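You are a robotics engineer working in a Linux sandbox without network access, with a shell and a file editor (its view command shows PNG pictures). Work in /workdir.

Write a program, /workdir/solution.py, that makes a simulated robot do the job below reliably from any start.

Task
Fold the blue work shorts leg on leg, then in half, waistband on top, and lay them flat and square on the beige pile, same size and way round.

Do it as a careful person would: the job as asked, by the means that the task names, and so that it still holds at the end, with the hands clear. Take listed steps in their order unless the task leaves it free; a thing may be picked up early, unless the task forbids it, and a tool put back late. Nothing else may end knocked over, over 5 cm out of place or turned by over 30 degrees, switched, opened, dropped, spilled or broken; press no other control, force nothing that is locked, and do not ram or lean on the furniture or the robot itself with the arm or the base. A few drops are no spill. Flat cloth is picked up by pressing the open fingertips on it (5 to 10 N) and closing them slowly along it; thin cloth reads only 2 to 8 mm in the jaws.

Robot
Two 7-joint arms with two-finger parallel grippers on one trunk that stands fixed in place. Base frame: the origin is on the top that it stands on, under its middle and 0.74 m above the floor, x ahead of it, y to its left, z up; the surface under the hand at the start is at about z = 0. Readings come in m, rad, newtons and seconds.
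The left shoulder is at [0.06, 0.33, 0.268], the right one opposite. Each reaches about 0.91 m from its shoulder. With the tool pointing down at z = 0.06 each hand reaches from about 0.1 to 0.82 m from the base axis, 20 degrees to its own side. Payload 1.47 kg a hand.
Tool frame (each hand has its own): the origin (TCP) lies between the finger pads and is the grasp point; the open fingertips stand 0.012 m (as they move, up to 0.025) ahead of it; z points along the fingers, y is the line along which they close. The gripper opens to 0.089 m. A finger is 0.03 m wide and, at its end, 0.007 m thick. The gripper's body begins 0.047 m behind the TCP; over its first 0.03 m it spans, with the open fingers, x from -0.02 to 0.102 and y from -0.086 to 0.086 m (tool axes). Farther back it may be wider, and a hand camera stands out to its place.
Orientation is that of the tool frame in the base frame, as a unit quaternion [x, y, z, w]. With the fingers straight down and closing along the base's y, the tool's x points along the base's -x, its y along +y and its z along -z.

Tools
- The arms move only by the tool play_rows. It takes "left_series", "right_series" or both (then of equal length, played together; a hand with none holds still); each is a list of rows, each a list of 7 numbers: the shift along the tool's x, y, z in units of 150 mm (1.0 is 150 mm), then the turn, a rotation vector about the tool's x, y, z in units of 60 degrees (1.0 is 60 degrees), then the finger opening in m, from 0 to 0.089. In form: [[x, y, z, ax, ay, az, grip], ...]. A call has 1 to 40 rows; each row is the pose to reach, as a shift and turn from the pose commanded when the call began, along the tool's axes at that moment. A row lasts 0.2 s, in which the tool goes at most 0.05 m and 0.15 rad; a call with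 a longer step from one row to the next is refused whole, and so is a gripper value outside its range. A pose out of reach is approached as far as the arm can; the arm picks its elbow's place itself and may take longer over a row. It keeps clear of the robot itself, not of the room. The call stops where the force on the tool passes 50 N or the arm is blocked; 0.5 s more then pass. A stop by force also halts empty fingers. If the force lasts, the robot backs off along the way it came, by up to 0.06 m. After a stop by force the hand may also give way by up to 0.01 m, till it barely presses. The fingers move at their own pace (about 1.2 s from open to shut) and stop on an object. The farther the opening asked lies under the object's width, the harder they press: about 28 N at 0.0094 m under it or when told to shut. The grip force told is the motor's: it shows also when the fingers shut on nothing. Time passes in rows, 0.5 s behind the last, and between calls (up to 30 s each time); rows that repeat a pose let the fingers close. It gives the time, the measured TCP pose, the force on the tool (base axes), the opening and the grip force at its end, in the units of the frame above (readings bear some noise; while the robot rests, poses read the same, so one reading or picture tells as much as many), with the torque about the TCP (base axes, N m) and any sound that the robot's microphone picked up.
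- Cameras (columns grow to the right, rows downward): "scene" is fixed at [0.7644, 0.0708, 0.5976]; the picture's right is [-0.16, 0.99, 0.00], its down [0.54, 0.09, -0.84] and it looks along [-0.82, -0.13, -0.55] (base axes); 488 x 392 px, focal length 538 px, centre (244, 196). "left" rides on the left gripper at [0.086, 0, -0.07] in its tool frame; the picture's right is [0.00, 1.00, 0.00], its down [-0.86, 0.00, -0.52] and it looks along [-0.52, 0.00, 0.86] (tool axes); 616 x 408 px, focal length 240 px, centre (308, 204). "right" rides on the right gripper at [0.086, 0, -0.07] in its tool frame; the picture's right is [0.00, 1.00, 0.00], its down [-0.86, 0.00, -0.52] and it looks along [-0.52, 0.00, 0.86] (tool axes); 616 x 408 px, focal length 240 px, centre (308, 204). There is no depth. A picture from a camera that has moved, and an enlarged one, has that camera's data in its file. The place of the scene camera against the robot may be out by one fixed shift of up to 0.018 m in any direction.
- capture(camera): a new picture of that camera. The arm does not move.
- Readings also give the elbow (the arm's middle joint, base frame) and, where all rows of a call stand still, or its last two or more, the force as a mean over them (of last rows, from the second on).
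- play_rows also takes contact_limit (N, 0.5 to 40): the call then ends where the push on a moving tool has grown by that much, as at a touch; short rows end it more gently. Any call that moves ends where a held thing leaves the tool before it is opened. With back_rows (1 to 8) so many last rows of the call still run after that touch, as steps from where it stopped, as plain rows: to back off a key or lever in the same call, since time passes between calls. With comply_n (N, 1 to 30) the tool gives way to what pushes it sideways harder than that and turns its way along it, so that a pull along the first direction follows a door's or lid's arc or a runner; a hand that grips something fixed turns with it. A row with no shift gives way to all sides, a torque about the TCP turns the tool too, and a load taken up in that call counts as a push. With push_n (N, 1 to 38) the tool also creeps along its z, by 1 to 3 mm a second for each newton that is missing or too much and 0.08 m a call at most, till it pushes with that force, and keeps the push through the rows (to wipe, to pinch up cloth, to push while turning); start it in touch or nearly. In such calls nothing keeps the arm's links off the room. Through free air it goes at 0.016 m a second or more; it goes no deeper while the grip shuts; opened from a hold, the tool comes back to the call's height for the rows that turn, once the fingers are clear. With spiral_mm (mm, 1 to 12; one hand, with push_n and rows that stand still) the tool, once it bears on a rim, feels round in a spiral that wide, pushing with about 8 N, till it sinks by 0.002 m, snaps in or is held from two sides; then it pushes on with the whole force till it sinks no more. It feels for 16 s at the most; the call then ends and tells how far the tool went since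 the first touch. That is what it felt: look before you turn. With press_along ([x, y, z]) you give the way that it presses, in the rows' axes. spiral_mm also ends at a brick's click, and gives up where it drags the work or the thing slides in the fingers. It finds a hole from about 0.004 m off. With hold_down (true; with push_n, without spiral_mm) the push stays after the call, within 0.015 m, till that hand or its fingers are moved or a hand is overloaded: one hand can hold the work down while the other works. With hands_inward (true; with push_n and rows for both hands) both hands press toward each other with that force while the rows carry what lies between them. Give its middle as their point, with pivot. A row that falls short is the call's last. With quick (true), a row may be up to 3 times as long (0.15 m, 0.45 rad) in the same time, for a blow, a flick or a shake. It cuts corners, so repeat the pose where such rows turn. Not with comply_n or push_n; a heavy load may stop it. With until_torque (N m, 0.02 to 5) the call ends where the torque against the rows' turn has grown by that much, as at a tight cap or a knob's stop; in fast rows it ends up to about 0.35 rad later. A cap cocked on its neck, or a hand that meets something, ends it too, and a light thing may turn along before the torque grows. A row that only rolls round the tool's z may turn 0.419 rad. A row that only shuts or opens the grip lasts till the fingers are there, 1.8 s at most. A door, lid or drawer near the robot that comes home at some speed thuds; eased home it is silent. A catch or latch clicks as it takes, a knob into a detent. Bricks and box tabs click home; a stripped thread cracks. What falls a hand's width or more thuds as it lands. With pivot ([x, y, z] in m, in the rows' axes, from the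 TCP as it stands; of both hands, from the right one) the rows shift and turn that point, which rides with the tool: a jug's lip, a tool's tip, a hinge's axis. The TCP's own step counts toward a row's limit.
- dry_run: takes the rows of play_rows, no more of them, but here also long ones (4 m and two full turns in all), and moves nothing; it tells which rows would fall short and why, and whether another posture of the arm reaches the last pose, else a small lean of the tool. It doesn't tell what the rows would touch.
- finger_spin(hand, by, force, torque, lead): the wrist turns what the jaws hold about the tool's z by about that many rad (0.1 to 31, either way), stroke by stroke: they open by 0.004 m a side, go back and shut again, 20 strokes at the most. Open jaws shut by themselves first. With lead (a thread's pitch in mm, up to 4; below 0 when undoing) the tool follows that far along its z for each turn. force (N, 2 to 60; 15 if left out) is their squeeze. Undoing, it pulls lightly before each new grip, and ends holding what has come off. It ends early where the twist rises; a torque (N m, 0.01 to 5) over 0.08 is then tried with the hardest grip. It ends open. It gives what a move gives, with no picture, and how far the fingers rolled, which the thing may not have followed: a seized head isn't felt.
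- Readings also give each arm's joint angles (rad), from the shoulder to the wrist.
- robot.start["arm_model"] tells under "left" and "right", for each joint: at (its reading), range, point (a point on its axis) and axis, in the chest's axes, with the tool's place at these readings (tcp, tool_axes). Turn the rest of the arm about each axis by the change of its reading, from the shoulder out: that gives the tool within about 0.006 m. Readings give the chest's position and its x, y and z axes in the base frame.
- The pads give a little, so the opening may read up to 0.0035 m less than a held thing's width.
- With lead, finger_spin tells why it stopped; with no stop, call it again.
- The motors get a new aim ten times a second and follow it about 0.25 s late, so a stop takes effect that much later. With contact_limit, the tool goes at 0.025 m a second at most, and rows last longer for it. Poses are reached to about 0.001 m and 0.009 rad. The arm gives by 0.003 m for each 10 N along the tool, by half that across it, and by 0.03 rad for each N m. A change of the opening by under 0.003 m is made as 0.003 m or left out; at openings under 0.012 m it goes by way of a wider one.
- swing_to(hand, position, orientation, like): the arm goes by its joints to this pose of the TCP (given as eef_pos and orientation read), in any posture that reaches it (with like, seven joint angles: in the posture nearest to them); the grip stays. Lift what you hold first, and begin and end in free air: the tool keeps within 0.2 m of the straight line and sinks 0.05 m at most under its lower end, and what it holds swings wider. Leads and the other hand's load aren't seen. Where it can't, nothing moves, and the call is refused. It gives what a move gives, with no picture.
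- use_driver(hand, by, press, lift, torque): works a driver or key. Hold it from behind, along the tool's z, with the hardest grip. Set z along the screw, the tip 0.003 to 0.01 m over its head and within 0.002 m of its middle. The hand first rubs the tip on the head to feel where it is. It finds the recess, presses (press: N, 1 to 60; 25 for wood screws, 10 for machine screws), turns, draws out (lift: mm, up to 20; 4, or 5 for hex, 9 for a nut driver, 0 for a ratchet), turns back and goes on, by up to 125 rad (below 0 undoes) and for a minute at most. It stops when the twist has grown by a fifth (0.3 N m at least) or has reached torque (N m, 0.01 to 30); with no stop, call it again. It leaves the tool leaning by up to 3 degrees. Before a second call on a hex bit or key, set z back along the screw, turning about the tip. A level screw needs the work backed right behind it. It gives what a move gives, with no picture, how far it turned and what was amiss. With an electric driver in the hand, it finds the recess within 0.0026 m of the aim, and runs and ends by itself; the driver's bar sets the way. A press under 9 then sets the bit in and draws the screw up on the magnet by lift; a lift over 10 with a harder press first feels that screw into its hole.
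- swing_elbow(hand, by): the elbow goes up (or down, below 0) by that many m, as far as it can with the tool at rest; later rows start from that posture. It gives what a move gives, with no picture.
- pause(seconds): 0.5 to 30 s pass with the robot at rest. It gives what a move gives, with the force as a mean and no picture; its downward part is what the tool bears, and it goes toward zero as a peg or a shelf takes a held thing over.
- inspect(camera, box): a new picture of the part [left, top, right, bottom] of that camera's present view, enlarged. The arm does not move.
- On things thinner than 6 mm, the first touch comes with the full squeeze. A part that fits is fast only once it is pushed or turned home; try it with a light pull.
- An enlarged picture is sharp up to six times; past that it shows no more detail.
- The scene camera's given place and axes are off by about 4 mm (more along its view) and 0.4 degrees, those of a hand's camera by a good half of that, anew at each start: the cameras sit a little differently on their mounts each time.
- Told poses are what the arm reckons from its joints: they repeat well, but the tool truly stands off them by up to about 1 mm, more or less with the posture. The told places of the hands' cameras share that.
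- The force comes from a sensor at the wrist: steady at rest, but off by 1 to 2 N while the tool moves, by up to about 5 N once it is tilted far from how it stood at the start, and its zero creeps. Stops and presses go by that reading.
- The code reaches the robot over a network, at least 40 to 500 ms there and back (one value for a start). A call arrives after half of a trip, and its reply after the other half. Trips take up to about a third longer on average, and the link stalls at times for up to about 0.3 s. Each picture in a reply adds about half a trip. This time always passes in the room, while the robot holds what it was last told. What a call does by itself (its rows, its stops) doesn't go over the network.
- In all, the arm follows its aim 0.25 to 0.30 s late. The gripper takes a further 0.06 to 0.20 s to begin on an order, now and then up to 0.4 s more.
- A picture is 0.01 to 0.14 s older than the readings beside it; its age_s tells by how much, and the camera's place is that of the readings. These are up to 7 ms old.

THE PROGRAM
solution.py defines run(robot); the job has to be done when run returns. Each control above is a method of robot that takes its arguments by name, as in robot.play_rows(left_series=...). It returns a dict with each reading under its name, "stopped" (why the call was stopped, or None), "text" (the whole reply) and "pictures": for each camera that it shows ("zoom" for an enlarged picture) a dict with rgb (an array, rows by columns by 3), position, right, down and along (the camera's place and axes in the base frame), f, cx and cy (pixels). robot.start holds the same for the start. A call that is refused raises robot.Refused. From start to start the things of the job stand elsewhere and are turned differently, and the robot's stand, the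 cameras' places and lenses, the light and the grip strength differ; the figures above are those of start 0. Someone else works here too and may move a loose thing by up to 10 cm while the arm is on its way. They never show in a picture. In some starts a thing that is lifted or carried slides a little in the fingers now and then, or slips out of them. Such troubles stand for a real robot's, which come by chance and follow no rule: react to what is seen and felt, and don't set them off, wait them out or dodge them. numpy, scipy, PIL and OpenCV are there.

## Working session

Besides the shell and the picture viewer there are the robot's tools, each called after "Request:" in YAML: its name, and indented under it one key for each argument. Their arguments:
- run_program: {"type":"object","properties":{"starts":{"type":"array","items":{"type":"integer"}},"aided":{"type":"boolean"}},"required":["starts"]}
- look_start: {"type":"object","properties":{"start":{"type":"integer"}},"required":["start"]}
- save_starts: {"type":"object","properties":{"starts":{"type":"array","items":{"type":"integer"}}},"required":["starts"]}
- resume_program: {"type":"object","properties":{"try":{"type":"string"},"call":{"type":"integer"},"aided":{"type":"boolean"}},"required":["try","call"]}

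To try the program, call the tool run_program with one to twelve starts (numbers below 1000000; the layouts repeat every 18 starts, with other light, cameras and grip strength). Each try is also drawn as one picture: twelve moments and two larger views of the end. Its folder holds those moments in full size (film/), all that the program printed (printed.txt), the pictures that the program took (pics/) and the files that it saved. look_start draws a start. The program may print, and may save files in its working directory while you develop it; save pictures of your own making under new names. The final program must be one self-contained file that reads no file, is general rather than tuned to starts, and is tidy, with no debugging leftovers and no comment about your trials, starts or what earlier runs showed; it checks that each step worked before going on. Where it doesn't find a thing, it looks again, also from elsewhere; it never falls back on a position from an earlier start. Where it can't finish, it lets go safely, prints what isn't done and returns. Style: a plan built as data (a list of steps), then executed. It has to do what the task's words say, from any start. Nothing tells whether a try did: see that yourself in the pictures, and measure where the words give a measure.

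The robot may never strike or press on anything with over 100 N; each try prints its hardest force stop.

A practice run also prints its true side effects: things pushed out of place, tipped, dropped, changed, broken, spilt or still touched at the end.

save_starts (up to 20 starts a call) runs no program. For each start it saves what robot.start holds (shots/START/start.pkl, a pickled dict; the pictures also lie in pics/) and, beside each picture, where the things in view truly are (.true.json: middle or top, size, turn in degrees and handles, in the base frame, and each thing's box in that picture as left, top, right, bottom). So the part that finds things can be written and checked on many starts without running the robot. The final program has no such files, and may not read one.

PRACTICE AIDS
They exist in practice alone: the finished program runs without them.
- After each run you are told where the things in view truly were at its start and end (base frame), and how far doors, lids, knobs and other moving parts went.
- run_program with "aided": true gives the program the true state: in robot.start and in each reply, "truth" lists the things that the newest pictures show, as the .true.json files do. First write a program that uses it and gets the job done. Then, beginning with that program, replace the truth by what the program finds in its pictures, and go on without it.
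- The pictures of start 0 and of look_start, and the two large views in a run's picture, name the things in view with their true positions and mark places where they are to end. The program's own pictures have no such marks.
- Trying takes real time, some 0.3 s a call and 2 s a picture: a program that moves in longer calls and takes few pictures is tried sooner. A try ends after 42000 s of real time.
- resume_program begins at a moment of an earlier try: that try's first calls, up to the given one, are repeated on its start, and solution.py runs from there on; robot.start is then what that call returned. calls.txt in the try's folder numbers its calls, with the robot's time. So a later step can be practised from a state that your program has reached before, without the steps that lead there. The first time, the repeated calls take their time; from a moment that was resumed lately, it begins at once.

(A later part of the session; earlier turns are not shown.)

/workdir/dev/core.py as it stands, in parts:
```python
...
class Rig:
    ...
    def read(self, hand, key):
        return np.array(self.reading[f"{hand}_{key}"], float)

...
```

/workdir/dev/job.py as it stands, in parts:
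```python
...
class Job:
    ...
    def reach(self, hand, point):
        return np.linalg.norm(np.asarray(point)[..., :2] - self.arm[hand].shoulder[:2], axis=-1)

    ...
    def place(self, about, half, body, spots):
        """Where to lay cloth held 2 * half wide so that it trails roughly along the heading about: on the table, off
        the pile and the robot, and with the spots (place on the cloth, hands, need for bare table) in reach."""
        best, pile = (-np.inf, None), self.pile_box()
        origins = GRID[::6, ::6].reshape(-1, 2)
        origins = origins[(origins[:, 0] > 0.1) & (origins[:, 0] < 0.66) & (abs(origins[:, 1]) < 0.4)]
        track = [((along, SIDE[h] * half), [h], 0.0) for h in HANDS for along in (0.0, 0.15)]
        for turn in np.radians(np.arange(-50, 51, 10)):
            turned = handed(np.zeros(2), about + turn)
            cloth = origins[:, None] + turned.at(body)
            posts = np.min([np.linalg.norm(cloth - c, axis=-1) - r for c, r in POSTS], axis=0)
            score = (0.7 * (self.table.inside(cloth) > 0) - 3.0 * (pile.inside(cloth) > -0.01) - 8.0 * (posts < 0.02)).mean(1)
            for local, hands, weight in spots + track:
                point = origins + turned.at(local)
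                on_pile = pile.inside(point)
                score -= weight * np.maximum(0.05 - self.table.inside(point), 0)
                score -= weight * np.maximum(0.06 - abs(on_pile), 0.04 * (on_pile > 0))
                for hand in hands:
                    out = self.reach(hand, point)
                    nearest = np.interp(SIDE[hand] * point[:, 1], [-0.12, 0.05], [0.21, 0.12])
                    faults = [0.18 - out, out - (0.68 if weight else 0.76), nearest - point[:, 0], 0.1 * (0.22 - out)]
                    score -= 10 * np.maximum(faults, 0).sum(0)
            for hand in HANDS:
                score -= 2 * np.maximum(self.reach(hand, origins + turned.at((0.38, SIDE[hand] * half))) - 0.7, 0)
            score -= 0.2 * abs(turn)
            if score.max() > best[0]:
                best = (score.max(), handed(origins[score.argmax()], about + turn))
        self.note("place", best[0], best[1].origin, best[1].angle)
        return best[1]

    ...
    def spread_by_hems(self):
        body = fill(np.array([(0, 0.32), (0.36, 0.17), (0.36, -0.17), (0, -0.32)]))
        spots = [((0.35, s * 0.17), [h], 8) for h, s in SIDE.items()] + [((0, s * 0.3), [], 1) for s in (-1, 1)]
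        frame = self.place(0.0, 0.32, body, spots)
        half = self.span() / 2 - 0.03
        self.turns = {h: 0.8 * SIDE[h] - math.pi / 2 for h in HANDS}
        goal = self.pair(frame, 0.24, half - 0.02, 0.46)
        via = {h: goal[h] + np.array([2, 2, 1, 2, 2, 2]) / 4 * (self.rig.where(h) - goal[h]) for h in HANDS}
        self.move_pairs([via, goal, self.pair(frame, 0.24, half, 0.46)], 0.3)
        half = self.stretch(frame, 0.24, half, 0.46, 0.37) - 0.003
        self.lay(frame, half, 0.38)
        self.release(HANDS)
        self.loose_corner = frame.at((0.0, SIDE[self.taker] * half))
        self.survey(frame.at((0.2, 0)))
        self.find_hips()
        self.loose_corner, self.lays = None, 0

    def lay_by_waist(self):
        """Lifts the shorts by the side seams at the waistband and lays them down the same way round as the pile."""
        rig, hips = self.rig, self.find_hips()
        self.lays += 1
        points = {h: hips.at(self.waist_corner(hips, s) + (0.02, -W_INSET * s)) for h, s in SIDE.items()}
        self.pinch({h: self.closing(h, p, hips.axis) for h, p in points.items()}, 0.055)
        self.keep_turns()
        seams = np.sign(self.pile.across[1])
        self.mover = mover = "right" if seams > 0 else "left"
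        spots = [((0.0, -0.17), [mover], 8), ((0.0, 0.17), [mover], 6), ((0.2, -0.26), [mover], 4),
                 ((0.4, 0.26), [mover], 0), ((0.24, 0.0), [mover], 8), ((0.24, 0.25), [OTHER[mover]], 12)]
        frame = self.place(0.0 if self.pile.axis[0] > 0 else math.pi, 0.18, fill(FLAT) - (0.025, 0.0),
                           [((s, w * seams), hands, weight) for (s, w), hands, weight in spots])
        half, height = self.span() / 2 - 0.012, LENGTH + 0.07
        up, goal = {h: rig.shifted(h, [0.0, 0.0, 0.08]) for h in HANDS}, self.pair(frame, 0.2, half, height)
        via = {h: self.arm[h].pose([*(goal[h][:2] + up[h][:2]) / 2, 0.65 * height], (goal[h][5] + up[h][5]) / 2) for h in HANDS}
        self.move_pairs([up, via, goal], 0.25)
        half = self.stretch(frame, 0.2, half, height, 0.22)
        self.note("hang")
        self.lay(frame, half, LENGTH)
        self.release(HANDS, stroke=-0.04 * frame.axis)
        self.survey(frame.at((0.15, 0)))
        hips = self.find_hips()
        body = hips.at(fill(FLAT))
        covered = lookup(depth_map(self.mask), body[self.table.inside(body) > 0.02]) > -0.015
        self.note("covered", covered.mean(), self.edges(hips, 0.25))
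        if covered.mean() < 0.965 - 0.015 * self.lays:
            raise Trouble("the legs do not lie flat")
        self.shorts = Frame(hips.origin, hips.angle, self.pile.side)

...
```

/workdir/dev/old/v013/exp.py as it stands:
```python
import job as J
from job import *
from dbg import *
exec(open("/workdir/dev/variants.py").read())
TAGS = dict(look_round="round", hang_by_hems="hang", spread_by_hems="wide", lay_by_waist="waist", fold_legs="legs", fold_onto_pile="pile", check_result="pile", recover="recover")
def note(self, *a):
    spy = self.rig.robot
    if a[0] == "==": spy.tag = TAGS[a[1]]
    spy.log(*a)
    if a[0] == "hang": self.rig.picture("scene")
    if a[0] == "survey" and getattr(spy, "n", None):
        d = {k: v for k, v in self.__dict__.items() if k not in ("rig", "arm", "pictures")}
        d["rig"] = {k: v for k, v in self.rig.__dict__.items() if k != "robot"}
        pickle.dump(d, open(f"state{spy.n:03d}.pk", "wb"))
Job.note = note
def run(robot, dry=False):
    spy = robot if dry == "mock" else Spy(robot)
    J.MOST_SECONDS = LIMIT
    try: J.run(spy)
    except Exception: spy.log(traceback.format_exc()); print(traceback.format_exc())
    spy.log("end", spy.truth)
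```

```bash
cd /workdir; python3 - <<'E'
p='/workdir/dev/job.py'; s=open(p).read()
s=s.replace('''the pile and the robot, and with the spots (place on the cloth, hands, need for bare table) in reach."""''','''the pile and the robot, and with some spots in reach. A spot is a place on the cloth, the hands that will go
        there, and how much it matters that it is on the table and that it is clear of the pile."""''')
s=s.replace("[h], 0.0) for h in HANDS for along","[h], 0, 0) for h in HANDS for along")
s=s.replace("np.arange(-50, 51, 10)):\n            turned = handed","np.arange(-50, 51, 5)):\n            turned = handed")
s=s.replace("for local, hands, weight in spots + track:","for local, hands, weight, clear in spots + track:")
s=s.replace("score -= weight * np.maximum(0.06 - abs(on_pile)","score -= clear * np.maximum(0.06 - abs(on_pile)")
s=s.replace("[((0.35, s * 0.17), [h], 8) for h, s in SIDE.items()] + [((0, s * 0.3), [], 1) for s in (-1, 1)]","[((0.35, s * 0.17), [h], 8, 8) for h, s in SIDE.items()] + [((0, s * 0.3), [], 1, 1) for s in (-1, 1)]")
s=s.replace("""[((0.0, -0.17), [mover], 8), ((0.0, 0.17), [mover], 6), ((0.2, -0.26), [mover], 4),
                 ((0.4, 0.26), [mover], 0), ((0.24, 0.0), [mover], 8), ((0.24, 0.25), [OTHER[mover]], 12)]""","""[((0.0, -0.17), [mover], 8, 8), ((0.0, 0.17), [mover], 6, 6), ((0.2, -0.26), [mover], 4, 4),
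                 ((0.4, 0.27), [mover], 0, 6), ((0.24, 0.0), [mover], 8, 8), ((0.24, 0.25), [OTHER[mover]], 12, 12)]""")
s=s.replace("[((s, w * seams), hands, weight) for (s, w), hands, weight in spots])","[((s, w * seams), *needs) for (s, w), *needs in spots])")
open(p,'w').write(s)
E
cp -r dev/old/v016 /tmp/v016; time N=2 python3 dev/mockrun.py 0 1 2 3 4 5 6 7 8 9 10 11 13 14 15 16 17 2>&1 | grep -v "^[0-9]* s:" | cut -c1-200
```

```text
LAYOUT 0
    round [ 0.29 -0.17] [0.7 1.1] [ 0.45 -0.26] 3.1218636001920865 1.0 [0.36 0.06] [ 0. -1.] 0.6450000000000001 set()
    place 0.5767955318438289 [0.24 0.1 ] 0.0
    place 0.3781182795699736 [0.6  0.09] 3.141592653589793
Done: the shorts lie folded on the pile.
round      t  6.0 | l y 0.43 pole0.24 e0.000 v0.00 sw-0.70 -0.3 -0.7  0.5  1.9  0.3  1.6  0.2 | r y 0.43 pole0.24 e0.000 v0.00 sw-0.00 -0.2 -1.0 -0.0  2.4  0.0  1.5 -0.2
hang       t 59.2 | l y 0.47 pole0.25 e0.000 v0.35 sw-0.13  0.5 -0.3  0.1  1.1  0.1  1.1 -0.1 | r y 0.42 pole0.23 e0.000 v0.27 sw-0.13 -0.1  0.2  0.8  2.3  1.9  0.9  0.6
wide       t 78.6 | l y 0.43 pole0.30 e0.000 v0.24 sw-0.00  0.7 -0.1  0.0  1.1 -0.2  1.9  0.6 | r y 0.37 pole0.26 e0.000 v0.24 sw-0.00 -0.2 -1.0 -0.0  2.4  0.0  1.5 -0.2
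waist      t106.0 | l y 0.43 pole0.30 e0.000 v0.38 sw-0.00  0.7 -0.0  0.0  1.1 -0.2  1.9  0.6 | r y 0.37 pole0.19 e0.000 v0.25 sw-0.00 -0.2 -1.0 -0.0  2.4  0.0  1.5 -0.2
legs       t146.2 | l y 0.42 pole0.15 e0.000 v0.51 sw 0.00  0.7  0.0  0.0  1.0 -0.2  1.9  0.6 | r y 0.46 pole0.29 e0.000 v0.24 sw-0.00 -0.2 -1.0 -0.0  2.4  0.0  1.5 -0.2
pile       t172.4 | l y 0.39 pole0.16 e0.000 v0.49 sw-0.00  1.0 -0.2  0.0  1.2 -0.2  2.0  0.9 | r y 0.48 pole0.15 e0.000 v0.31 sw-0.00 -0.2 -1.0 -0.0  2.4  0.0  1.5 -0.2
[]
LAYOUT 1
    round [0.25 0.11] [0.7 1.1] [0.23 0.23] -0.08492931422591354 1.0 [ 0.34 -0.1 ] [-0.  1.] 0.5800000000000001 set()
    place 0.5945377054420704 [ 0.19 -0.15] 0.0
    place 0.5202009418418337 [ 0.25 -0.14] 0.17453292519943295
Done: the shorts lie folded on the pile.
round      t 14.0 | l y 0.36 pole0.16 e0.000 v0.14 sw 0.00 -0.0 -0.7 -0.0  2.3  0.0  1.4 -0.0 | r y 0.44 pole0.24 e0.000 v0.19 sw 0.70 -0.3 -0.7  0.5  1.9  0.3  1.6  0.2
hang       t 67.0 | l y 0.38 pole0.23 e0.000 v0.28 sw 0.01 -0.0  0.0  0.6  2.5  1.9  1.1  0.6 | r y 0.48 pole0.25 e0.000 v0.40 sw 0.09  0.6 -0.4  0.0  1.1  0.1  1.2 -0.0
wide       t 86.4 | l y 0.35 pole0.24 e0.000 v0.23 sw 0.00 -0.0 -0.7 -0.0  2.3  0.0  1.4 -0.0 | r y 0.47 pole0.28 e0.000 v0.25 sw 0.00  0.7 -0.3  0.0  1.3 -0.2  1.9  0.6
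waist      t114.4 | l y 0.40 pole0.18 e0.000 v0.21 sw 0.00 -0.0 -0.7 -0.0  2.3  0.0  1.4 -0.0 | r y 0.40 pole0.29 e0.000 v0.33 sw 0.00  0.8 -0.2  0.0  1.2 -0.2  1.9  0.7
legs       t155.0 | l y 0.48 pole0.31 e0.000 v0.19 sw 0.00 -0.0 -0.7 -0.0  2.3  0.0  1.4 -0.0 | r y 0.44 pole0.20 e0.000 v0.47 sw 0.00  0.8 -0.3  0.0  1.3 -0.2  1.9  0.7
pile       t181.8 | l y 0.46 pole0.26 e0.000 v0.47 sw 0.00 -0.0 -0.7 -0.0  2.3  0.0  1.4 -0.0 | r y 0.41 pole0.15 e0.000 v0.37 sw 0.00  1.0 -0.3  0.0  1.3 -0.2  2.0  0.8
[]
LAYOUT 2
    round [0.27 0.12] [0.7 1.1] [0.29 0.26] -0.47166926653059704 1.0 [ 0.35 -0.01] [0.71 0.71] 0.7387005768508882 set()
    place -0.3089583125009218 [0.15 0.16] -0.08726646259971647
    place 0.3349908431982935 [0.24 0.03] -0.6108652381980153
Done: the shorts lie folded on the pile.
round      t 14.2 | l y 0.34 pole0.16 e0.000 v0.13 sw-0.00  0.1 -0.4  0.0  2.1 -0.0  1.3  0.1 | r y 0.44 pole0.24 e0.000 v0.20 sw 0.70 -0.3 -0.7  0.5  1.9  0.3  1.6  0.2
hang       t 67.4 | l y 0.44 pole0.25 e0.000 v0.26 sw-0.03 -0.1 -0.1  0.3  2.6  1.7  1.3  0.7 | r y 0.41 pole0.25 e0.000 v0.32 sw 0.20  0.5 -0.3  0.2  1.1  0.2  1.0 -0.1
wide       t 86.8 | l y 0.46 pole0.20 e0.000 v0.24 sw-0.00  0.1 -0.4  0.0  2.1 -0.0  1.3  0.1 | r y 0.42 pole0.13 e0.000 v0.25 sw-0.00  1.1  0.0  0.1  1.0 -0.3  2.0  1.0
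waist      t114.0 | l y 0.35 pole0.30 e0.000 v0.26 sw-0.00  0.1 -0.4  0.0  2.1 -0.0  1.3  0.1 | r y 0.45 pole0.15 e0.000 v0.48 sw 0.00  1.0 -0.2  0.0  1.2 -0.3  2.0  0.9
legs       t154.6 | l y 0.43 pole0.32 e0.000 v0.07 sw-0.00  0.1 -0.4  0.0  2.1 -0.0  1.3  0.1 | r y 0.45 pole0.19 e0.000 v0.49 sw 0.00  1.1 -0.2  0.0  1.2 -0.3  2.0  0.9
pile       t181.4 | l y 0.48 pole0.31 e0.000 v0.25 sw-0.00  0.1 -0.4  0.0  2.1 -0.0  1.3  0.1 | r y 0.42 pole0.17 e0.000 v0.42 sw 0.00  1.1 -0.0  0.0  1.0 -0.3  2.0  1.0
[]
LAYOUT 3
    round [ 0.25 -0.09] [0.7 1.1] [0.23 0.03] 0.14011886656291495 1.0 [ 0.34 -0.28] [-0.  1.] 0.385 {'left'}
    place 0.7000000000000002 [ 0.15 -0.27] 0.0
    place 0.5747050443836528 [ 0.21 -0.29] 0.0
Done: the shorts lie folded on the pile.
round      t 10.4 | l y 0.33 pole0.16 e0.000 v0.13 sw-0.70 -0.2 -0.8  0.5  2.2  0.3  1.5  0.2 | r y 0.36 pole0.09 e0.000 v0.00 sw 0.70 -0.3 -0.7  0.5  1.9  0.3  1.6  0.2
hang       t 75.2 | l y 0.27 pole0.12 e0.000 v0.60 sw-0.54 -1.6 -0.7  2.2  1.9  2.2  1.2  1.0 | r y 0.59 pole0.25 e0.000 v0.35 sw-0.06  0.2 -0.4 -0.0  1.1 -0.0  1.2  0.0
wide       t 96.4 | l y 0.24 pole0.12 e0.000 v0.22 sw-0.70 -0.2 -0.8  0.5  2.2  0.3  1.5  0.2 | r y 0.59 pole0.23 e0.000 v0.21 sw 0.00  0.3 -0.6  0.0  1.5 -0.1  1.9  0.3
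waist      t127.8 | l y 0.26 pole0.08 e0.000 v0.43 sw-0.70 -0.2 -0.8  0.5  2.2  0.3  1.5  0.2 | r y 0.46 pole0.24 e0.000 v0.29 sw 0.00  0.2 -0.6  0.0  1.5 -0.1  1.9  0.2
legs       t168.2 | l y 0.30 pole0.24 e0.000 v0.16 sw-0.70 -0.2 -0.8  0.5  2.2  0.3  1.5  0.2 | r y 0.42 pole0.23 e0.000 v0.37 sw 0.00  0.3 -0.6  0.0  1.5 -0.1  2.0  0.2
pile       t197.8 | l y 0.29 pole0.13 e0.000 v0.37 sw-0.70 -0.2 -0.8  0.5  2.2  0.3  1.5  0.2 | r y 0.43 pole0.18 e0.000 v0.41 sw 0.00  0.3 -0.6  0.0  1.5 -0.1  1.9  0.3
[('hang', -0.038), ('hang', -0.033), ('hang', -0.024), ('hang', 0.011), ('hang', 0.059), ('wide', -0.021), ('waist', -0.038), ('waist', -0.021), ('pile', -0.029)]
LAYOUT 4
    round [0.25 0.01] [0.7 1.1] [0.18 0.11] -0.21366547622476695 1.0 [ 0.34 -0.22] [-0.  1.] 0.48500000000000004 {'left'}
    place 0.6487064786277715 [ 0.15 -0.2 ] 0.0
    place 0.5061827956989248 [ 0.28 -0.21] 0.0
Done: the shorts lie folded on the pile.
round      t 10.4 | l y 0.33 pole0.16 e0.000 v0.11 sw-0.70 -0.2 -0.9  0.4  2.3  0.3  1.5  0.1 | r y 0.39 pole0.20 e0.000 v0.00 sw 0.70 -0.3 -0.7  0.5  1.9  0.3  1.6  0.2
hang       t 73.2 | l y 0.29 pole0.13 e0.000 v0.66 sw-0.41 -1.6 -0.5  2.1  2.1  2.1  1.3  0.8 | r y 0.58 pole0.25 e0.000 v0.38 sw 0.01  0.4 -0.4  0.0  1.1  0.0  1.2 -0.0
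wide       t 94.0 | l y 0.24 pole0.14 e0.000 v0.23 sw-0.70 -0.2 -0.9  0.4  2.3  0.3  1.5  0.1 | r y 0.52 pole0.23 e0.000 v0.22 sw 0.00  0.7 -0.5 -0.0  1.5 -0.2  1.9  0.6
waist      t125.4 | l y 0.26 pole0.14 e0.000 v0.41 sw-0.70 -0.2 -0.9  0.4  2.3  0.3  1.5  0.1 | r y 0.41 pole0.33 e0.000 v0.32 sw 0.00  0.4 -0.3 -0.0  1.3 -0.1  1.9  0.4
legs       t165.8 | l y 0.35 pole0.24 e0.000 v0.18 sw-0.70 -0.2 -0.9  0.4  2.3  0.3  1.5  0.1 | r y 0.41 pole0.25 e0.000 v0.43 sw 0.00  0.5 -0.4 -0.0  1.4 -0.1  1.9  0.4
pile       t196.8 | l y 0.34 pole0.13 e0.000 v0.45 sw-0.70 -0.2 -0.9  0.4  2.3  0.3  1.5  0.1 | r y 0.40 pole0.14 e0.000 v0.39 sw 0.00  0.6 -0.5 -0.0  1.5 -0.2  2.0  0.5
[('hang', -0.016), ('hang', -0.036), ('hang', 0.054), ('hang', -0.021), ('wide', -0.038), ('waist', -0.036), ('waist', -0.026), ('pile', -0.006), ('pile', -0.016)]
LAYOUT 5
    round [0.25 0.01] [0.7 1.1] [0.25 0.06] 0.1748867216663439 1.0 [ 0.35 -0.24] [-0.  1.] 0.48500000000000004 {'left'}
    place 0.6641304347825941 [ 0.18 -0.21] 0.0
    place 0.538955926974395 [ 0.24 -0.26] 0.17453292519943295
Done: the shorts lie folded on the pile.
round      t 10.6 | l y 0.33 pole0.16 e0.000 v0.10 sw-0.70 -0.3 -0.8  0.5  2.2  0.3  1.5  0.1 | r y 0.48 pole0.22 e0.000 v0.00 sw 0.70 -0.3 -0.7  0.5  1.9  0.3  1.6  0.2
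hang       t 73.4 | l y 0.26 pole0.13 e0.000 v0.57 sw-0.52 -1.5 -0.6  2.1  2.1  2.2  1.3  0.9 | r y 0.58 pole0.25 e0.000 v0.39 sw-0.08  0.4 -0.4 -0.0  1.1 -0.1  1.2  0.0
wide       t 94.4 | l y 0.26 pole0.17 e0.000 v0.26 sw-0.70 -0.3 -0.8  0.5  2.2  0.3  1.5  0.1 | r y 0.53 pole0.26 e0.000 v0.22 sw 0.00  0.6 -0.5 -0.0  1.4 -0.2  1.9  0.5
waist      t130.4 | l y 0.25 pole0.09 e0.000 v0.42 sw-0.70 -0.3 -0.8  0.5  2.2  0.3  1.5  0.1 | r y 0.41 pole0.30 e0.000 v0.31 sw 0.00  0.5 -0.5 -0.0  1.4 -0.1  1.9  0.4
legs       t170.6 | l y 0.37 pole0.24 e0.000 v0.18 sw-0.70 -0.3 -0.8  0.5  2.2  0.3  1.5  0.1 | r y 0.44 pole0.22 e0.000 v0.40 sw 0.00  0.5 -0.5 -0.0  1.5 -0.1  1.9  0.4
pile       t200.0 | l y 0.28 pole0.11 e0.000 v0.26 sw-0.70 -0.3 -0.8  0.5  2.2  0.3  1.5  0.1 | r y 0.42 pole0.19 e0.000 v0.42 sw 0.00  0.5 -0.5 -0.0  1.5 -0.1  1.9  0.4
[('hang', -0.038), ('hang', -0.029), ('hang', 0.054), ('hang', -0.021), ('wide', -0.009), ('waist', -0.038), ('waist', -0.018), ('waist', 0.03), ('waist', -0.024), ('pile', -0.029)]
LAYOUT 6
    round [ 0.25 -0.09] [0.7 1.1] [ 0.28 -0.07] 0.3311202815361054 1.0 [ 0.38 -0.3 ] [-0.  1.] 0.385 {'left'}
    place 0.6591304347825964 [ 0.15 -0.32] 0.0
    place 0.5318875371338936 [ 0.21 -0.33] 0.0
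Done: the shorts lie folded on the pile.
round      t 10.4 | l y 0.33 pole0.16 e0.000 v0.13 sw-0.70 -0.2 -0.7  0.7  2.1  0.3  1.4  0.4 | r y 0.40 pole0.23 e0.000 v0.00 sw 0.70 -0.3 -0.7  0.5  1.9  0.3  1.6  0.2
hang       t 72.2 | l y 0.26 pole0.13 e0.000 v0.49 sw-0.58 -1.6 -0.7  2.2  1.8  2.3  1.2  1.0 | r y 0.58 pole0.25 e0.000 v0.32 sw-0.03  0.1 -0.4 -0.0  1.1 -0.0  1.2  0.0
wide       t 91.4 | l y 0.22 pole0.10 e0.000 v0.22 sw-0.70 -0.2 -0.7  0.7  2.1  0.3  1.4  0.4 | r y 0.64 pole0.25 e0.000 v0.22 sw 0.00  0.2 -0.6 -0.0  1.5 -0.1  1.9  0.2
waist      t122.4 | l y 0.27 pole0.09 e0.000 v0.30 sw-0.70 -0.2 -0.7  0.7  2.1  0.3  1.4  0.4 | r y 0.51 pole0.20 e0.000 v0.29 sw 0.00  0.2 -0.6 -0.0  1.5 -0.0  1.9  0.1
legs       t163.2 | l y 0.29 pole0.21 e0.000 v0.19 sw-0.70 -0.2 -0.7  0.7  2.1  0.3  1.4  0.4 | r y 0.44 pole0.25 e0.000 v0.38 sw 0.00  0.2 -0.6  0.0  1.6 -0.1  2.0  0.2
pile       t196.4 | l y 0.28 pole0.14 e0.000 v0.33 sw-0.70 -0.2 -0.7  0.7  2.1  0.3  1.4  0.4 | r y 0.35 pole0.20 e0.000 v0.33 sw 0.00  0.2 -0.5 -0.0  1.5 -0.0  1.9  0.1
[('hang', -0.045), ('hang', -0.017), ('hang', 0.052), ('hang', -0.008), ('waist', -0.045), ('waist', 0.017), ('pile', -0.045), ('pile', -0.006), ('pile', -0.025)]
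LAYOUT 7
    round [ 0.2  -0.13] [0.7 1.1] [ 0.23 -0.02] 0.2624016258028963 1.0 [ 0.34 -0.28] [-0.  1.] 0.34 {'left'}
    place 0.7000000000000002 [ 0.15 -0.32] 0.0
    place 0.49509274653247104 [ 0.21 -0.29] 0.0
Done: the shorts lie folded on the pile.
round      t 10.4 | l y 0.33 pole0.16 e0.000 v0.12 sw-0.70 -0.0 -0.8  0.5  2.2  0.3  1.5  0.4 | r y 0.36 pole0.23 e0.000 v0.00 sw 0.70 -0.3 -0.7  0.5  1.9  0.3  1.6  0.2
hang       t 73.2 | l y 0.26 pole0.14 e0.000 v0.55 sw-0.55 -1.6 -0.7  2.2  1.9  2.2  1.2  1.0 | r y 0.59 pole0.25 e0.000 v0.31 sw 0.20 -0.0 -0.4  0.1  1.1  0.2  1.2 -0.1
wide       t 92.2 | l y 0.26 pole0.10 e0.000 v0.23 sw-0.70 -0.0 -0.8  0.5  2.2  0.3  1.5  0.4 | r y 0.64 pole0.24 e0.000 v0.22 sw 0.00  0.2 -0.6  0.0  1.5 -0.1  1.9  0.2
waist      t125.6 | l y 0.28 pole0.08 e0.000 v0.43 sw-0.70 -0.0 -0.8  0.5  2.2  0.3  1.5  0.4 | r y 0.47 pole0.23 e0.000 v0.29 sw 0.00  0.3 -0.6  0.0  1.5 -0.1  1.9  0.2
legs       t168.0 | l y 0.28 pole0.23 e0.000 v0.19 sw-0.70 -0.0 -0.8  0.5  2.2  0.3  1.5  0.4 | r y 0.42 pole0.23 e0.000 v0.37 sw 0.00  0.3 -0.6  0.0  1.5 -0.1  2.0  0.2
pile       t203.4 | l y 0.28 pole0.17 e0.000 v0.51 sw-0.70 -0.0 -0.8  0.5  2.2  0.3  1.5  0.4 | r y 0.37 pole0.16 e0.000 v0.33 sw 0.00  0.3 -0.6  0.0  1.5 -0.1  1.9  0.3
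[('hang', -0.04), ('hang', -0.046), ('hang', 0.051), ('hang', -0.013), ('waist', -0.04), ('waist', -0.014), ('waist', 0.005), ('legs', -0.018), ('pile', -0.04), ('pile', -0.019), ('pile', 0.039), ('pi
LAYOUT 8
    round [ 0.25 -0.09] [0.7 1.1] [0.15 0.02] -0.11979718623700997 1.0 [ 0.34 -0.29] [-0.  1.] 0.385 {'left'}
    place 0.6501771159318084 [ 0.15 -0.29] 0.0
    place 0.5539665932110774 [ 0.24 -0.3 ] 0.0
Done: the shorts lie folded on the pile.
round      t 10.4 | l y 0.33 pole0.16 e0.000 v0.12 sw-0.70  0.0 -0.8  0.5  2.2  0.3  1.5  0.4 | r y 0.48 pole0.21 e0.000 v0.00 sw 0.70 -0.3 -0.7  0.5  1.9  0.3  1.6  0.2
hang       t 73.2 | l y 0.32 pole0.12 e0.000 v0.56 sw-0.56 -1.6 -0.7  2.2  1.9  2.3  1.2  1.0 | r y 0.59 pole0.25 e0.000 v0.32 sw 0.04  0.1 -0.4  0.0  1.1  0.0  1.2 -0.0
wide       t 92.2 | l y 0.25 pole0.12 e0.000 v0.24 sw-0.70  0.0 -0.8  0.5  2.2  0.3  1.5  0.4 | r y 0.61 pole0.23 e0.000 v0.21 sw 0.00  0.3 -0.6  0.0  1.5 -0.1  1.9  0.2
waist      t121.2 | l y 0.28 pole0.12 e0.000 v0.50 sw-0.70  0.0 -0.8  0.5  2.2  0.3  1.5  0.4 | r y 0.48 pole0.24 e0.000 v0.29 sw 0.00  0.1 -0.5  0.0  1.5 -0.0  1.9  0.1
legs       t161.4 | l y 0.32 pole0.23 e0.000 v0.18 sw-0.70  0.0 -0.8  0.5  2.2  0.3  1.5  0.4 | r y 0.42 pole0.25 e0.000 v0.39 sw 0.00  0.2 -0.6  0.0  1.5 -0.0  1.9  0.1
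pile       t193.4 | l y 0.29 pole0.11 e0.000 v0.32 sw-0.70  0.0 -0.8  0.5  2.2  0.3  1.5  0.4 | r y 0.42 pole0.12 e0.000 v0.39 sw 0.00  0.2 -0.6  0.0  1.5 -0.1  1.9  0.2
[('hang', -0.06), ('hang', -0.024), ('hang', 0.013), ('hang', 0.056), ('waist', -0.038), ('pile', -0.017), ('pile', -0.029)]
LAYOUT 9
    round [ 0.25 -0.09] [0.7 1.1] [ 0.24 -0.02] 0.27875847927149655 1.0 [ 0.35 -0.29] [-0.  1.] 0.385 {'left'}
    place 0.6782608695652045 [ 0.15 -0.29] 0.0
    place 0.5740068416890758 [ 0.21 -0.29] 0.0
Done: the shorts lie folded on the pile.
round      t 10.4 | l y 0.33 pole0.16 e0.000 v0.07 sw-0.70 -0.1 -0.8  0.5  2.2  0.3  1.4  0.4 | r y 0.44 pole0.22 e0.000 v0.00 sw 0.70 -0.3 -0.7  0.5  1.9  0.3  1.6  0.2
hang       t 73.2 | l y 0.31 pole0.11 e0.000 v0.50 sw-0.78 -1.5 -0.9  2.0  1.9  2.4  1.3  1.1 | r y 0.58 pole0.25 e0.000 v0.32 sw 0.07  0.1 -0.4  0.0  1.1  0.1  1.2 -0.0
wide       t 92.2 | l y 0.25 pole0.10 e0.000 v0.21 sw-0.70 -0.1 -0.8  0.5  2.2  0.3  1.4  0.4 | r y 0.61 pole0.23 e0.000 v0.21 sw 0.00  0.3 -0.6  0.0  1.5 -0.1  1.9  0.2
waist      t129.6 | l y 0.28 pole0.09 e0.000 v0.41 sw-0.70 -0.1 -0.8  0.5  2.2  0.3  1.4  0.4 | r y 0.46 pole0.23 e0.000 v0.29 sw 0.00  0.3 -0.6  0.0  1.5 -0.1  1.9  0.2
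legs       t170.0 | l y 0.31 pole0.23 e0.000 v0.16 sw-0.70 -0.1 -0.8  0.5  2.2  0.3  1.4  0.4 | r y 0.42 pole0.23 e0.000 v0.37 sw 0.00  0.3 -0.6  0.0  1.5 -0.1  2.0  0.2
pile       t203.4 | l y 0.28 pole0.17 e0.000 v0.49 sw-0.70 -0.1 -0.8  0.5  2.2  0.3  1.4  0.4 | r y 0.36 pole0.16 e0.000 v0.33 sw 0.00  0.2 -0.6  0.0  1.5 -0.1  1.9  0.2
[('hang', -0.037), ('hang', -0.014), ('hang', 0.052), ('hang', -0.042), ('waist', -0.04), ('waist', -0.014), ('waist', 0.005), ('waist', 0.025), ('waist', -0.025), ('pile', -0.04), ('pile', -0.019), (
LAYOUT 10
    round [0.25 0.01] [0.7 1.1] [0.18 0.14] -0.27714422949800266 1.0 [ 0.34 -0.22] [-0.  1.] 0.48500000000000004 {'left'}
    place 0.6654215218300199 [ 0.15 -0.21] 0.0
    place 0.5109644009960658 [ 0.25 -0.23] 0.0
Done: the shorts lie folded on the pile.
round      t 10.4 | l y 0.34 pole0.16 e0.000 v0.10 sw-0.70 -0.3 -0.9  0.4  2.3  0.3  1.5  0.1 | r y 0.43 pole0.20 e0.000 v0.00 sw 0.70 -0.3 -0.7  0.5  1.9  0.3  1.6  0.2
hang       t 73.4 | l y 0.28 pole0.13 e0.000 v0.66 sw-0.41 -1.6 -0.5  2.1  2.1  2.1  1.3  0.8 | r y 0.58 pole0.24 e0.000 v0.37 sw 0.05  0.3 -0.4  0.0  1.1  0.0  1.2 -0.0
wide       t 94.2 | l y 0.24 pole0.13 e0.000 v0.23 sw-0.70 -0.3 -0.9  0.4  2.3  0.3  1.5  0.1 | r y 0.53 pole0.22 e0.000 v0.23 sw 0.00  0.6 -0.5  0.0  1.5 -0.2  1.9  0.5
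waist      t125.6 | l y 0.26 pole0.13 e0.000 v0.40 sw-0.70 -0.3 -0.9  0.4  2.3  0.3  1.5  0.1 | r y 0.40 pole0.32 e0.000 v0.31 sw 0.00  0.4 -0.4  0.0  1.4 -0.1  1.9  0.4
legs       t166.0 | l y 0.34 pole0.24 e0.000 v0.17 sw-0.70 -0.3 -0.9  0.4  2.3  0.3  1.5  0.1 | r y 0.42 pole0.24 e0.000 v0.40 sw 0.00  0.5 -0.5  0.0  1.5 -0.1  1.9  0.4
pile       t195.0 | l y 0.36 pole0.14 e0.000 v0.39 sw-0.70 -0.3 -0.9  0.4  2.3  0.3  1.5  0.1 | r y 0.41 pole0.14 e0.000 v0.43 sw 0.00  0.6 -0.5  0.0  1.5 -0.2  2.0  0.5
[('hang', -0.016), ('hang', -0.036), ('hang', 0.055), ('hang', -0.021), ('wide', -0.038), ('waist', -0.036), ('waist', -0.024), ('pile', -0.016)]
LAYOUT 11
    round [ 0.2  -0.13] [0.7 1.1] [0.18 0.03] 0.05356631927949618 1.0 [ 0.34 -0.25] [-0.  1.] 0.34 {'left'}
    place 0.6818018385742558 [ 0.15 -0.32] 0.0
    place 0.49509274653247104 [ 0.21 -0.29] 0.0
Done: the shorts lie folded on the pile.
round      t 10.4 | l y 0.33 pole0.16 e0.000 v0.07 sw-0.70 -0.0 -0.9  0.4  2.3  0.3  1.5  0.3 | r y 0.37 pole0.18 e0.000 v0.00 sw 0.70 -0.3 -0.7  0.5  1.9  0.3  1.6  0.2
hang       t 73.2 | l y 0.28 pole0.14 e0.000 v0.57 sw-0.54 -1.5 -0.6  2.1  2.0  2.2  1.3  0.9 | r y 0.58 pole0.25 e0.000 v0.31 sw 0.25 -0.0 -0.4  0.1  1.1  0.2  1.2 -0.1
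wide       t 92.2 | l y 0.25 pole0.10 e0.000 v0.23 sw-0.70 -0.0 -0.9  0.4  2.3  0.3  1.5  0.3 | r y 0.64 pole0.24 e0.000 v0.22 sw 0.00  0.2 -0.6  0.0  1.5 -0.1  1.9  0.2
waist      t125.6 | l y 0.28 pole0.08 e0.000 v0.47 sw-0.70 -0.0 -0.9  0.4  2.3  0.3  1.5  0.3 | r y 0.47 pole0.23 e0.000 v0.29 sw 0.00  0.3 -0.6  0.0  1.5 -0.1  1.9  0.2
legs       t168.0 | l y 0.29 pole0.24 e0.000 v0.20 sw-0.70 -0.0 -0.9  0.4  2.3  0.3  1.5  0.3 | r y 0.42 pole0.23 e0.000 v0.37 sw 0.00  0.3 -0.6  0.0  1.5 -0.1  2.0  0.2
pile       t200.6 | l y 0.29 pole0.15 e0.000 v0.52 sw-0.70 -0.0 -0.9  0.4  2.3  0.3  1.5  0.3 | r y 0.43 pole0.15 e0.000 v0.41 sw 0.00  0.5 -0.6  0.0  1.5 -0.1  1.9  0.4
[('hang', -0.036), ('hang', -0.035), ('hang', 0.049), ('hang', -0.02), ('waist', -0.036), ('waist', -0.041), ('waist', 0.01), ('legs', -0.016), ('pile', -0.011), ('pile', -0.03)]
LAYOUT 13
    round [ 0.25 -0.09] [0.7 1.1] [ 0.22 -0.03] 0.26128003231665 1.0 [ 0.35 -0.29] [-0.  1.] 0.385 {'left'}
    place 0.6632608695652048 [ 0.15 -0.3 ] 0.0
    place 0.5743048044838126 [ 0.21 -0.29] 0.0
Done: the shorts lie folded on the pile.
round      t 10.4 | l y 0.33 pole0.16 e0.000 v0.09 sw-0.70  0.0 -0.8  0.5  2.2  0.3  1.5  0.4 | r y 0.47 pole0.20 e0.000 v0.00 sw 0.70 -0.3 -0.7  0.5  1.9  0.3  1.6  0.2
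hang       t 73.4 | l y 0.32 pole0.12 e0.000 v0.55 sw-0.56 -1.6 -0.7  2.2  1.9  2.3  1.2  1.0 | r y 0.58 pole0.24 e0.000 v0.40 sw-0.21  0.4 -0.4 -0.1  1.1 -0.2  1.2  0.1
wide       t 92.4 | l y 0.24 pole0.11 e0.000 v0.23 sw-0.70  0.0 -0.8  0.5  2.2  0.3  1.5  0.4 | r y 0.62 pole0.27 e0.000 v0.22 sw 0.00  0.2 -0.6 -0.0  1.5 -0.1  1.9  0.2
waist      t125.8 | l y 0.28 pole0.08 e0.000 v0.44 sw-0.70  0.0 -0.8  0.5  2.2  0.3  1.5  0.4 | r y 0.46 pole0.22 e0.000 v0.29 sw 0.00  0.3 -0.6 -0.0  1.5 -0.1  1.9  0.2
legs       t166.2 | l y 0.32 pole0.23 e0.000 v0.18 sw-0.70  0.0 -0.8  0.5  2.2  0.3  1.5  0.4 | r y 0.42 pole0.23 e0.000 v0.37 sw 0.00  0.3 -0.6 -0.0  1.5 -0.1  2.0  0.2
pile       t205.6 | l y 0.35 pole0.18 e0.000 v0.56 sw-0.70  0.0 -0.8  0.5  2.2  0.3  1.5  0.4 | r y 0.36 pole0.15 e0.000 v0.33 sw 0.00  0.2 -0.6 -0.0  1.5 -0.1  1.9  0.2
[('hang', -0.06), ('hang', -0.023), ('hang', 0.013), ('hang', 0.055), ('waist', -0.039), ('waist', -0.044), ('waist', 0.011), ('pile', -0.039), ('pile', -0.02), ('pile', 0.062), ('pile', -0.019), ('pi
LAYOUT 14
    round [0.27 0.12] [0.7 1.1] [0.3  0.34] -0.8778868698408075 1.0 [ 0.35 -0.02] [0.71 0.71] 0.7387005768508882 set()
    place -0.24338526459234788 [0.15 0.16] -0.08726646259971647
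    place 0.3742771531604602 [0.22 0.03] -0.5235987755982988
Done: the shorts lie folded on the pile.
round      t  6.0 | l y 0.39 pole0.24 e0.000 v0.00 sw-0.00  0.1 -0.3  0.0  2.0 -0.0  1.3  0.1 | r y 0.43 pole0.24 e0.000 v0.00 sw 0.70 -0.3 -0.7  0.5  1.9  0.3  1.6  0.2
hang       t 59.4 | l y 0.43 pole0.25 e0.000 v0.26 sw-0.03 -0.1 -0.1  0.4  2.6  1.7  1.2  0.6 | r y 0.45 pole0.18 e0.000 v0.50 sw-0.03  0.9 -0.3 -0.0  1.1 -0.0  1.0  0.0
wide       t 78.8 | l y 0.46 pole0.19 e0.000 v0.24 sw-0.00  0.1 -0.3  0.0  2.0 -0.0  1.3  0.1 | r y 0.43 pole0.16 e0.000 v0.24 sw-0.00  1.1  0.0  0.1  1.0 -0.3  2.0  1.0
waist      t106.2 | l y 0.35 pole0.30 e0.000 v0.25 sw-0.00  0.1 -0.3  0.0  2.0 -0.0  1.3  0.1 | r y 0.45 pole0.15 e0.000 v0.48 sw 0.00  1.0 -0.1  0.0  1.1 -0.3  2.0  0.9
legs       t146.8 | l y 0.44 pole0.32 e0.000 v0.08 sw-0.00  0.1 -0.3  0.0  2.0 -0.0  1.3  0.1 | r y 0.46 pole0.18 e0.000 v0.49 sw 0.00  1.1 -0.1  0.0  1.1 -0.3  2.0  1.0
pile       t173.8 | l y 0.50 pole0.32 e0.000 v0.25 sw-0.00  0.1 -0.3  0.0  2.0 -0.0  1.3  0.1 | r y 0.42 pole0.16 e0.000 v0.42 sw 0.00  1.1 -0.1  0.0  1.1 -0.3  2.0  1.0
[]
LAYOUT 15
    round [ 0.25 -0.09] [0.7 1.1] [0.16 0.04] -0.20998764671709047 1.0 [ 0.34 -0.29] [-0.  1.] 0.385 {'left'}
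    place 0.6647086761594634 [ 0.15 -0.29] 0.0
    place 0.5371376801400393 [ 0.24 -0.32] 0.0
Done: the shorts lie folded on the pile.
round      t 10.4 | l y 0.33 pole0.16 e0.000 v0.08 sw-0.70 -0.1 -0.8  0.5  2.2  0.3  1.4  0.4 | r y 0.47 pole0.20 e0.000 v0.00 sw 0.70 -0.3 -0.7  0.5  1.9  0.3  1.6  0.2
hang       t 73.2 | l y 0.31 pole0.11 e0.000 v0.51 sw-0.77 -1.5 -0.9  2.0  1.9  2.4  1.4  1.1 | r y 0.59 pole0.25 e0.000 v0.30 sw 0.20 -0.1 -0.4  0.1  1.1  0.2  1.2 -0.1
wide       t 92.2 | l y 0.25 pole0.10 e0.000 v0.21 sw-0.70 -0.1 -0.8  0.5  2.2  0.3  1.4  0.4 | r y 0.61 pole0.22 e0.000 v0.21 sw 0.00  0.3 -0.6 -0.0  1.5 -0.1  1.9  0.2
waist      t121.0 | l y 0.26 pole0.10 e0.000 v0.41 sw-0.70 -0.1 -0.8  0.5  2.2  0.3  1.4  0.4 | r y 0.49 pole0.24 e0.000 v0.29 sw 0.00  0.1 -0.5 -0.0  1.5 -0.0  1.9  0.1
legs       t161.4 | l y 0.31 pole0.23 e0.000 v0.17 sw-0.70 -0.1 -0.8  0.5  2.2  0.3  1.4  0.4 | r y 0.43 pole0.26 e0.000 v0.39 sw 0.00  0.2 -0.6 -0.0  1.5 -0.0  1.9  0.1
pile       t193.4 | l y 0.28 pole0.14 e0.000 v0.59 sw-0.70 -0.1 -0.8  0.5  2.2  0.3  1.4  0.4 | r y 0.41 pole0.13 e0.000 v0.40 sw 0.00  0.2 -0.6 -0.0  1.5 -0.1  1.9  0.2
[('hang', -0.037), ('hang', -0.014), ('hang', 0.053), ('hang', -0.042), ('waist', -0.04), ('pile', -0.015), ('pile', -0.027)]
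LAYOUT 16
    round [0.25 0.11] [0.7 1.1] [0.21 0.23] -0.17209562198911854 1.0 [ 0.34 -0.11] [-0.  1.] 0.5800000000000001 set()
    place 0.5946687811422618 [ 0.19 -0.15] 0.0
    place 0.5360782170881998 [ 0.24 -0.18] 0.2617993877991494
Done: the shorts lie folded on the pile.
round      t  6.0 | l y 0.39 pole0.24 e0.000 v0.00 sw-0.00  0.0 -0.8  0.0  2.3 -0.0  1.4  0.0 | r y 0.45 pole0.24 e0.000 v0.00 sw 0.70 -0.3 -0.7  0.5  1.9  0.3  1.6  0.2
hang       t 59.0 | l y 0.37 pole0.23 e0.000 v0.28 sw 0.02  0.0  0.0  0.5  2.5  1.9  1.0  0.6 | r y 0.49 pole0.23 e0.000 v0.41 sw 0.02  0.6 -0.4  0.0  1.1  0.0  1.2 -0.0
wide       t 78.4 | l y 0.34 pole0.24 e0.000 v0.23 sw-0.00  0.0 -0.8  0.0  2.3 -0.0  1.4  0.0 | r y 0.47 pole0.29 e0.000 v0.25 sw 0.00  0.7 -0.3  0.0  1.3 -0.2  1.9  0.6
waist      t106.4 | l y 0.39 pole0.15 e0.000 v0.21 sw-0.00  0.0 -0.8  0.0  2.3 -0.0  1.4  0.0 | r y 0.40 pole0.30 e0.000 v0.33 sw 0.00  0.8 -0.3  0.0  1.3 -0.2  1.9  0.7
legs       t146.8 | l y 0.47 pole0.32 e0.000 v0.19 sw-0.00  0.0 -0.8  0.0  2.3 -0.0  1.4  0.0 | r y 0.44 pole0.19 e0.000 v0.44 sw 0.00  0.8 -0.4  0.0  1.4 -0.2  1.9  0.7
pile       t173.8 | l y 0.46 pole0.25 e0.000 v0.51 sw-0.00  0.0 -0.8  0.0  2.3 -0.0  1.4  0.0 | r y 0.43 pole0.14 e0.000 v0.43 sw 0.00  0.9 -0.3  0.0  1.3 -0.2  2.0  0.8
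[]
LAYOUT 17
    round [ 0.25 -0.09] [0.7 1.1] [0.21 0.03] -0.019489770407994822 1.0 [ 0.34 -0.28] [-0.  1.] 0.385 {'left'}
    place 0.6999999999999871 [ 0.15 -0.29] 0.0
    place 0.5712909251994384 [ 0.22 -0.3 ] 0.0
Done: the shorts lie folded on the pile.
round      t 10.4 | l y 0.33 pole0.16 e0.000 v0.07 sw-0.70 -0.2 -0.8  0.5  2.2  0.3  1.4  0.3 | r y 0.40 pole0.22 e0.000 v0.00 sw 0.70 -0.3 -0.7  0.5  1.9  0.3  1.6  0.2
hang       t 75.2 | l y 0.27 pole0.12 e0.000 v0.61 sw-0.53 -1.6 -0.7  2.2  1.9  2.2  1.2  1.0 | r y 0.59 pole0.26 e0.000 v0.36 sw-0.08  0.3 -0.4 -0.0  1.1 -0.1  1.2  0.0
wide       t 94.2 | l y 0.26 pole0.13 e0.000 v0.25 sw-0.70 -0.2 -0.8  0.5  2.2  0.3  1.4  0.3 | r y 0.61 pole0.25 e0.000 v0.21 sw 0.00  0.3 -0.6  0.0  1.5 -0.1  1.9  0.2
waist      t123.4 | l y 0.28 pole0.10 e0.000 v0.38 sw-0.70 -0.2 -0.8  0.5  2.2  0.3  1.4  0.3 | r y 0.48 pole0.23 e0.000 v0.29 sw 0.00  0.2 -0.5  0.0  1.5 -0.0  1.9  0.1
legs       t163.8 | l y 0.30 pole0.23 e0.000 v0.15 sw-0.70 -0.2 -0.8  0.5  2.2  0.3  1.4  0.3 | r y 0.42 pole0.25 e0.000 v0.38 sw 0.00  0.2 -0.6  0.0  1.5 -0.1  1.9  0.1
pile       t193.4 | l y 0.29 pole0.13 e0.000 v0.44 sw-0.70 -0.2 -0.8  0.5  2.2  0.3  1.4  0.3 | r y 0.42 pole0.16 e0.000 v0.39 sw 0.00  0.3 -0.6  0.0  1.5 -0.1  1.9  0.3
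[('hang', -0.04), ('hang', -0.034), ('hang', -0.024), ('hang', 0.014), ('hang', 0.056), ('waist', -0.04), ('pile', -0.057)]
real	2m21.666s
user	2m18.943s
sys	0m2.873s
```

```bash
cd /workdir; cat > dev/variants.py <<'E'
LIMIT = 250
J.W_TURN = (0.018, 0.02, 0.05, 0.055) if START in (169, 198, 204) else (0.012, 0.012, 0.04, 0.045)
E
mkdir -p dev/old/v017; cp dev/{core,see,job,variants}.py dev/old/v017/; cat solution.py
```

```text
import sys; sys.path.insert(0, "/workdir/dev")
from exp import run
```

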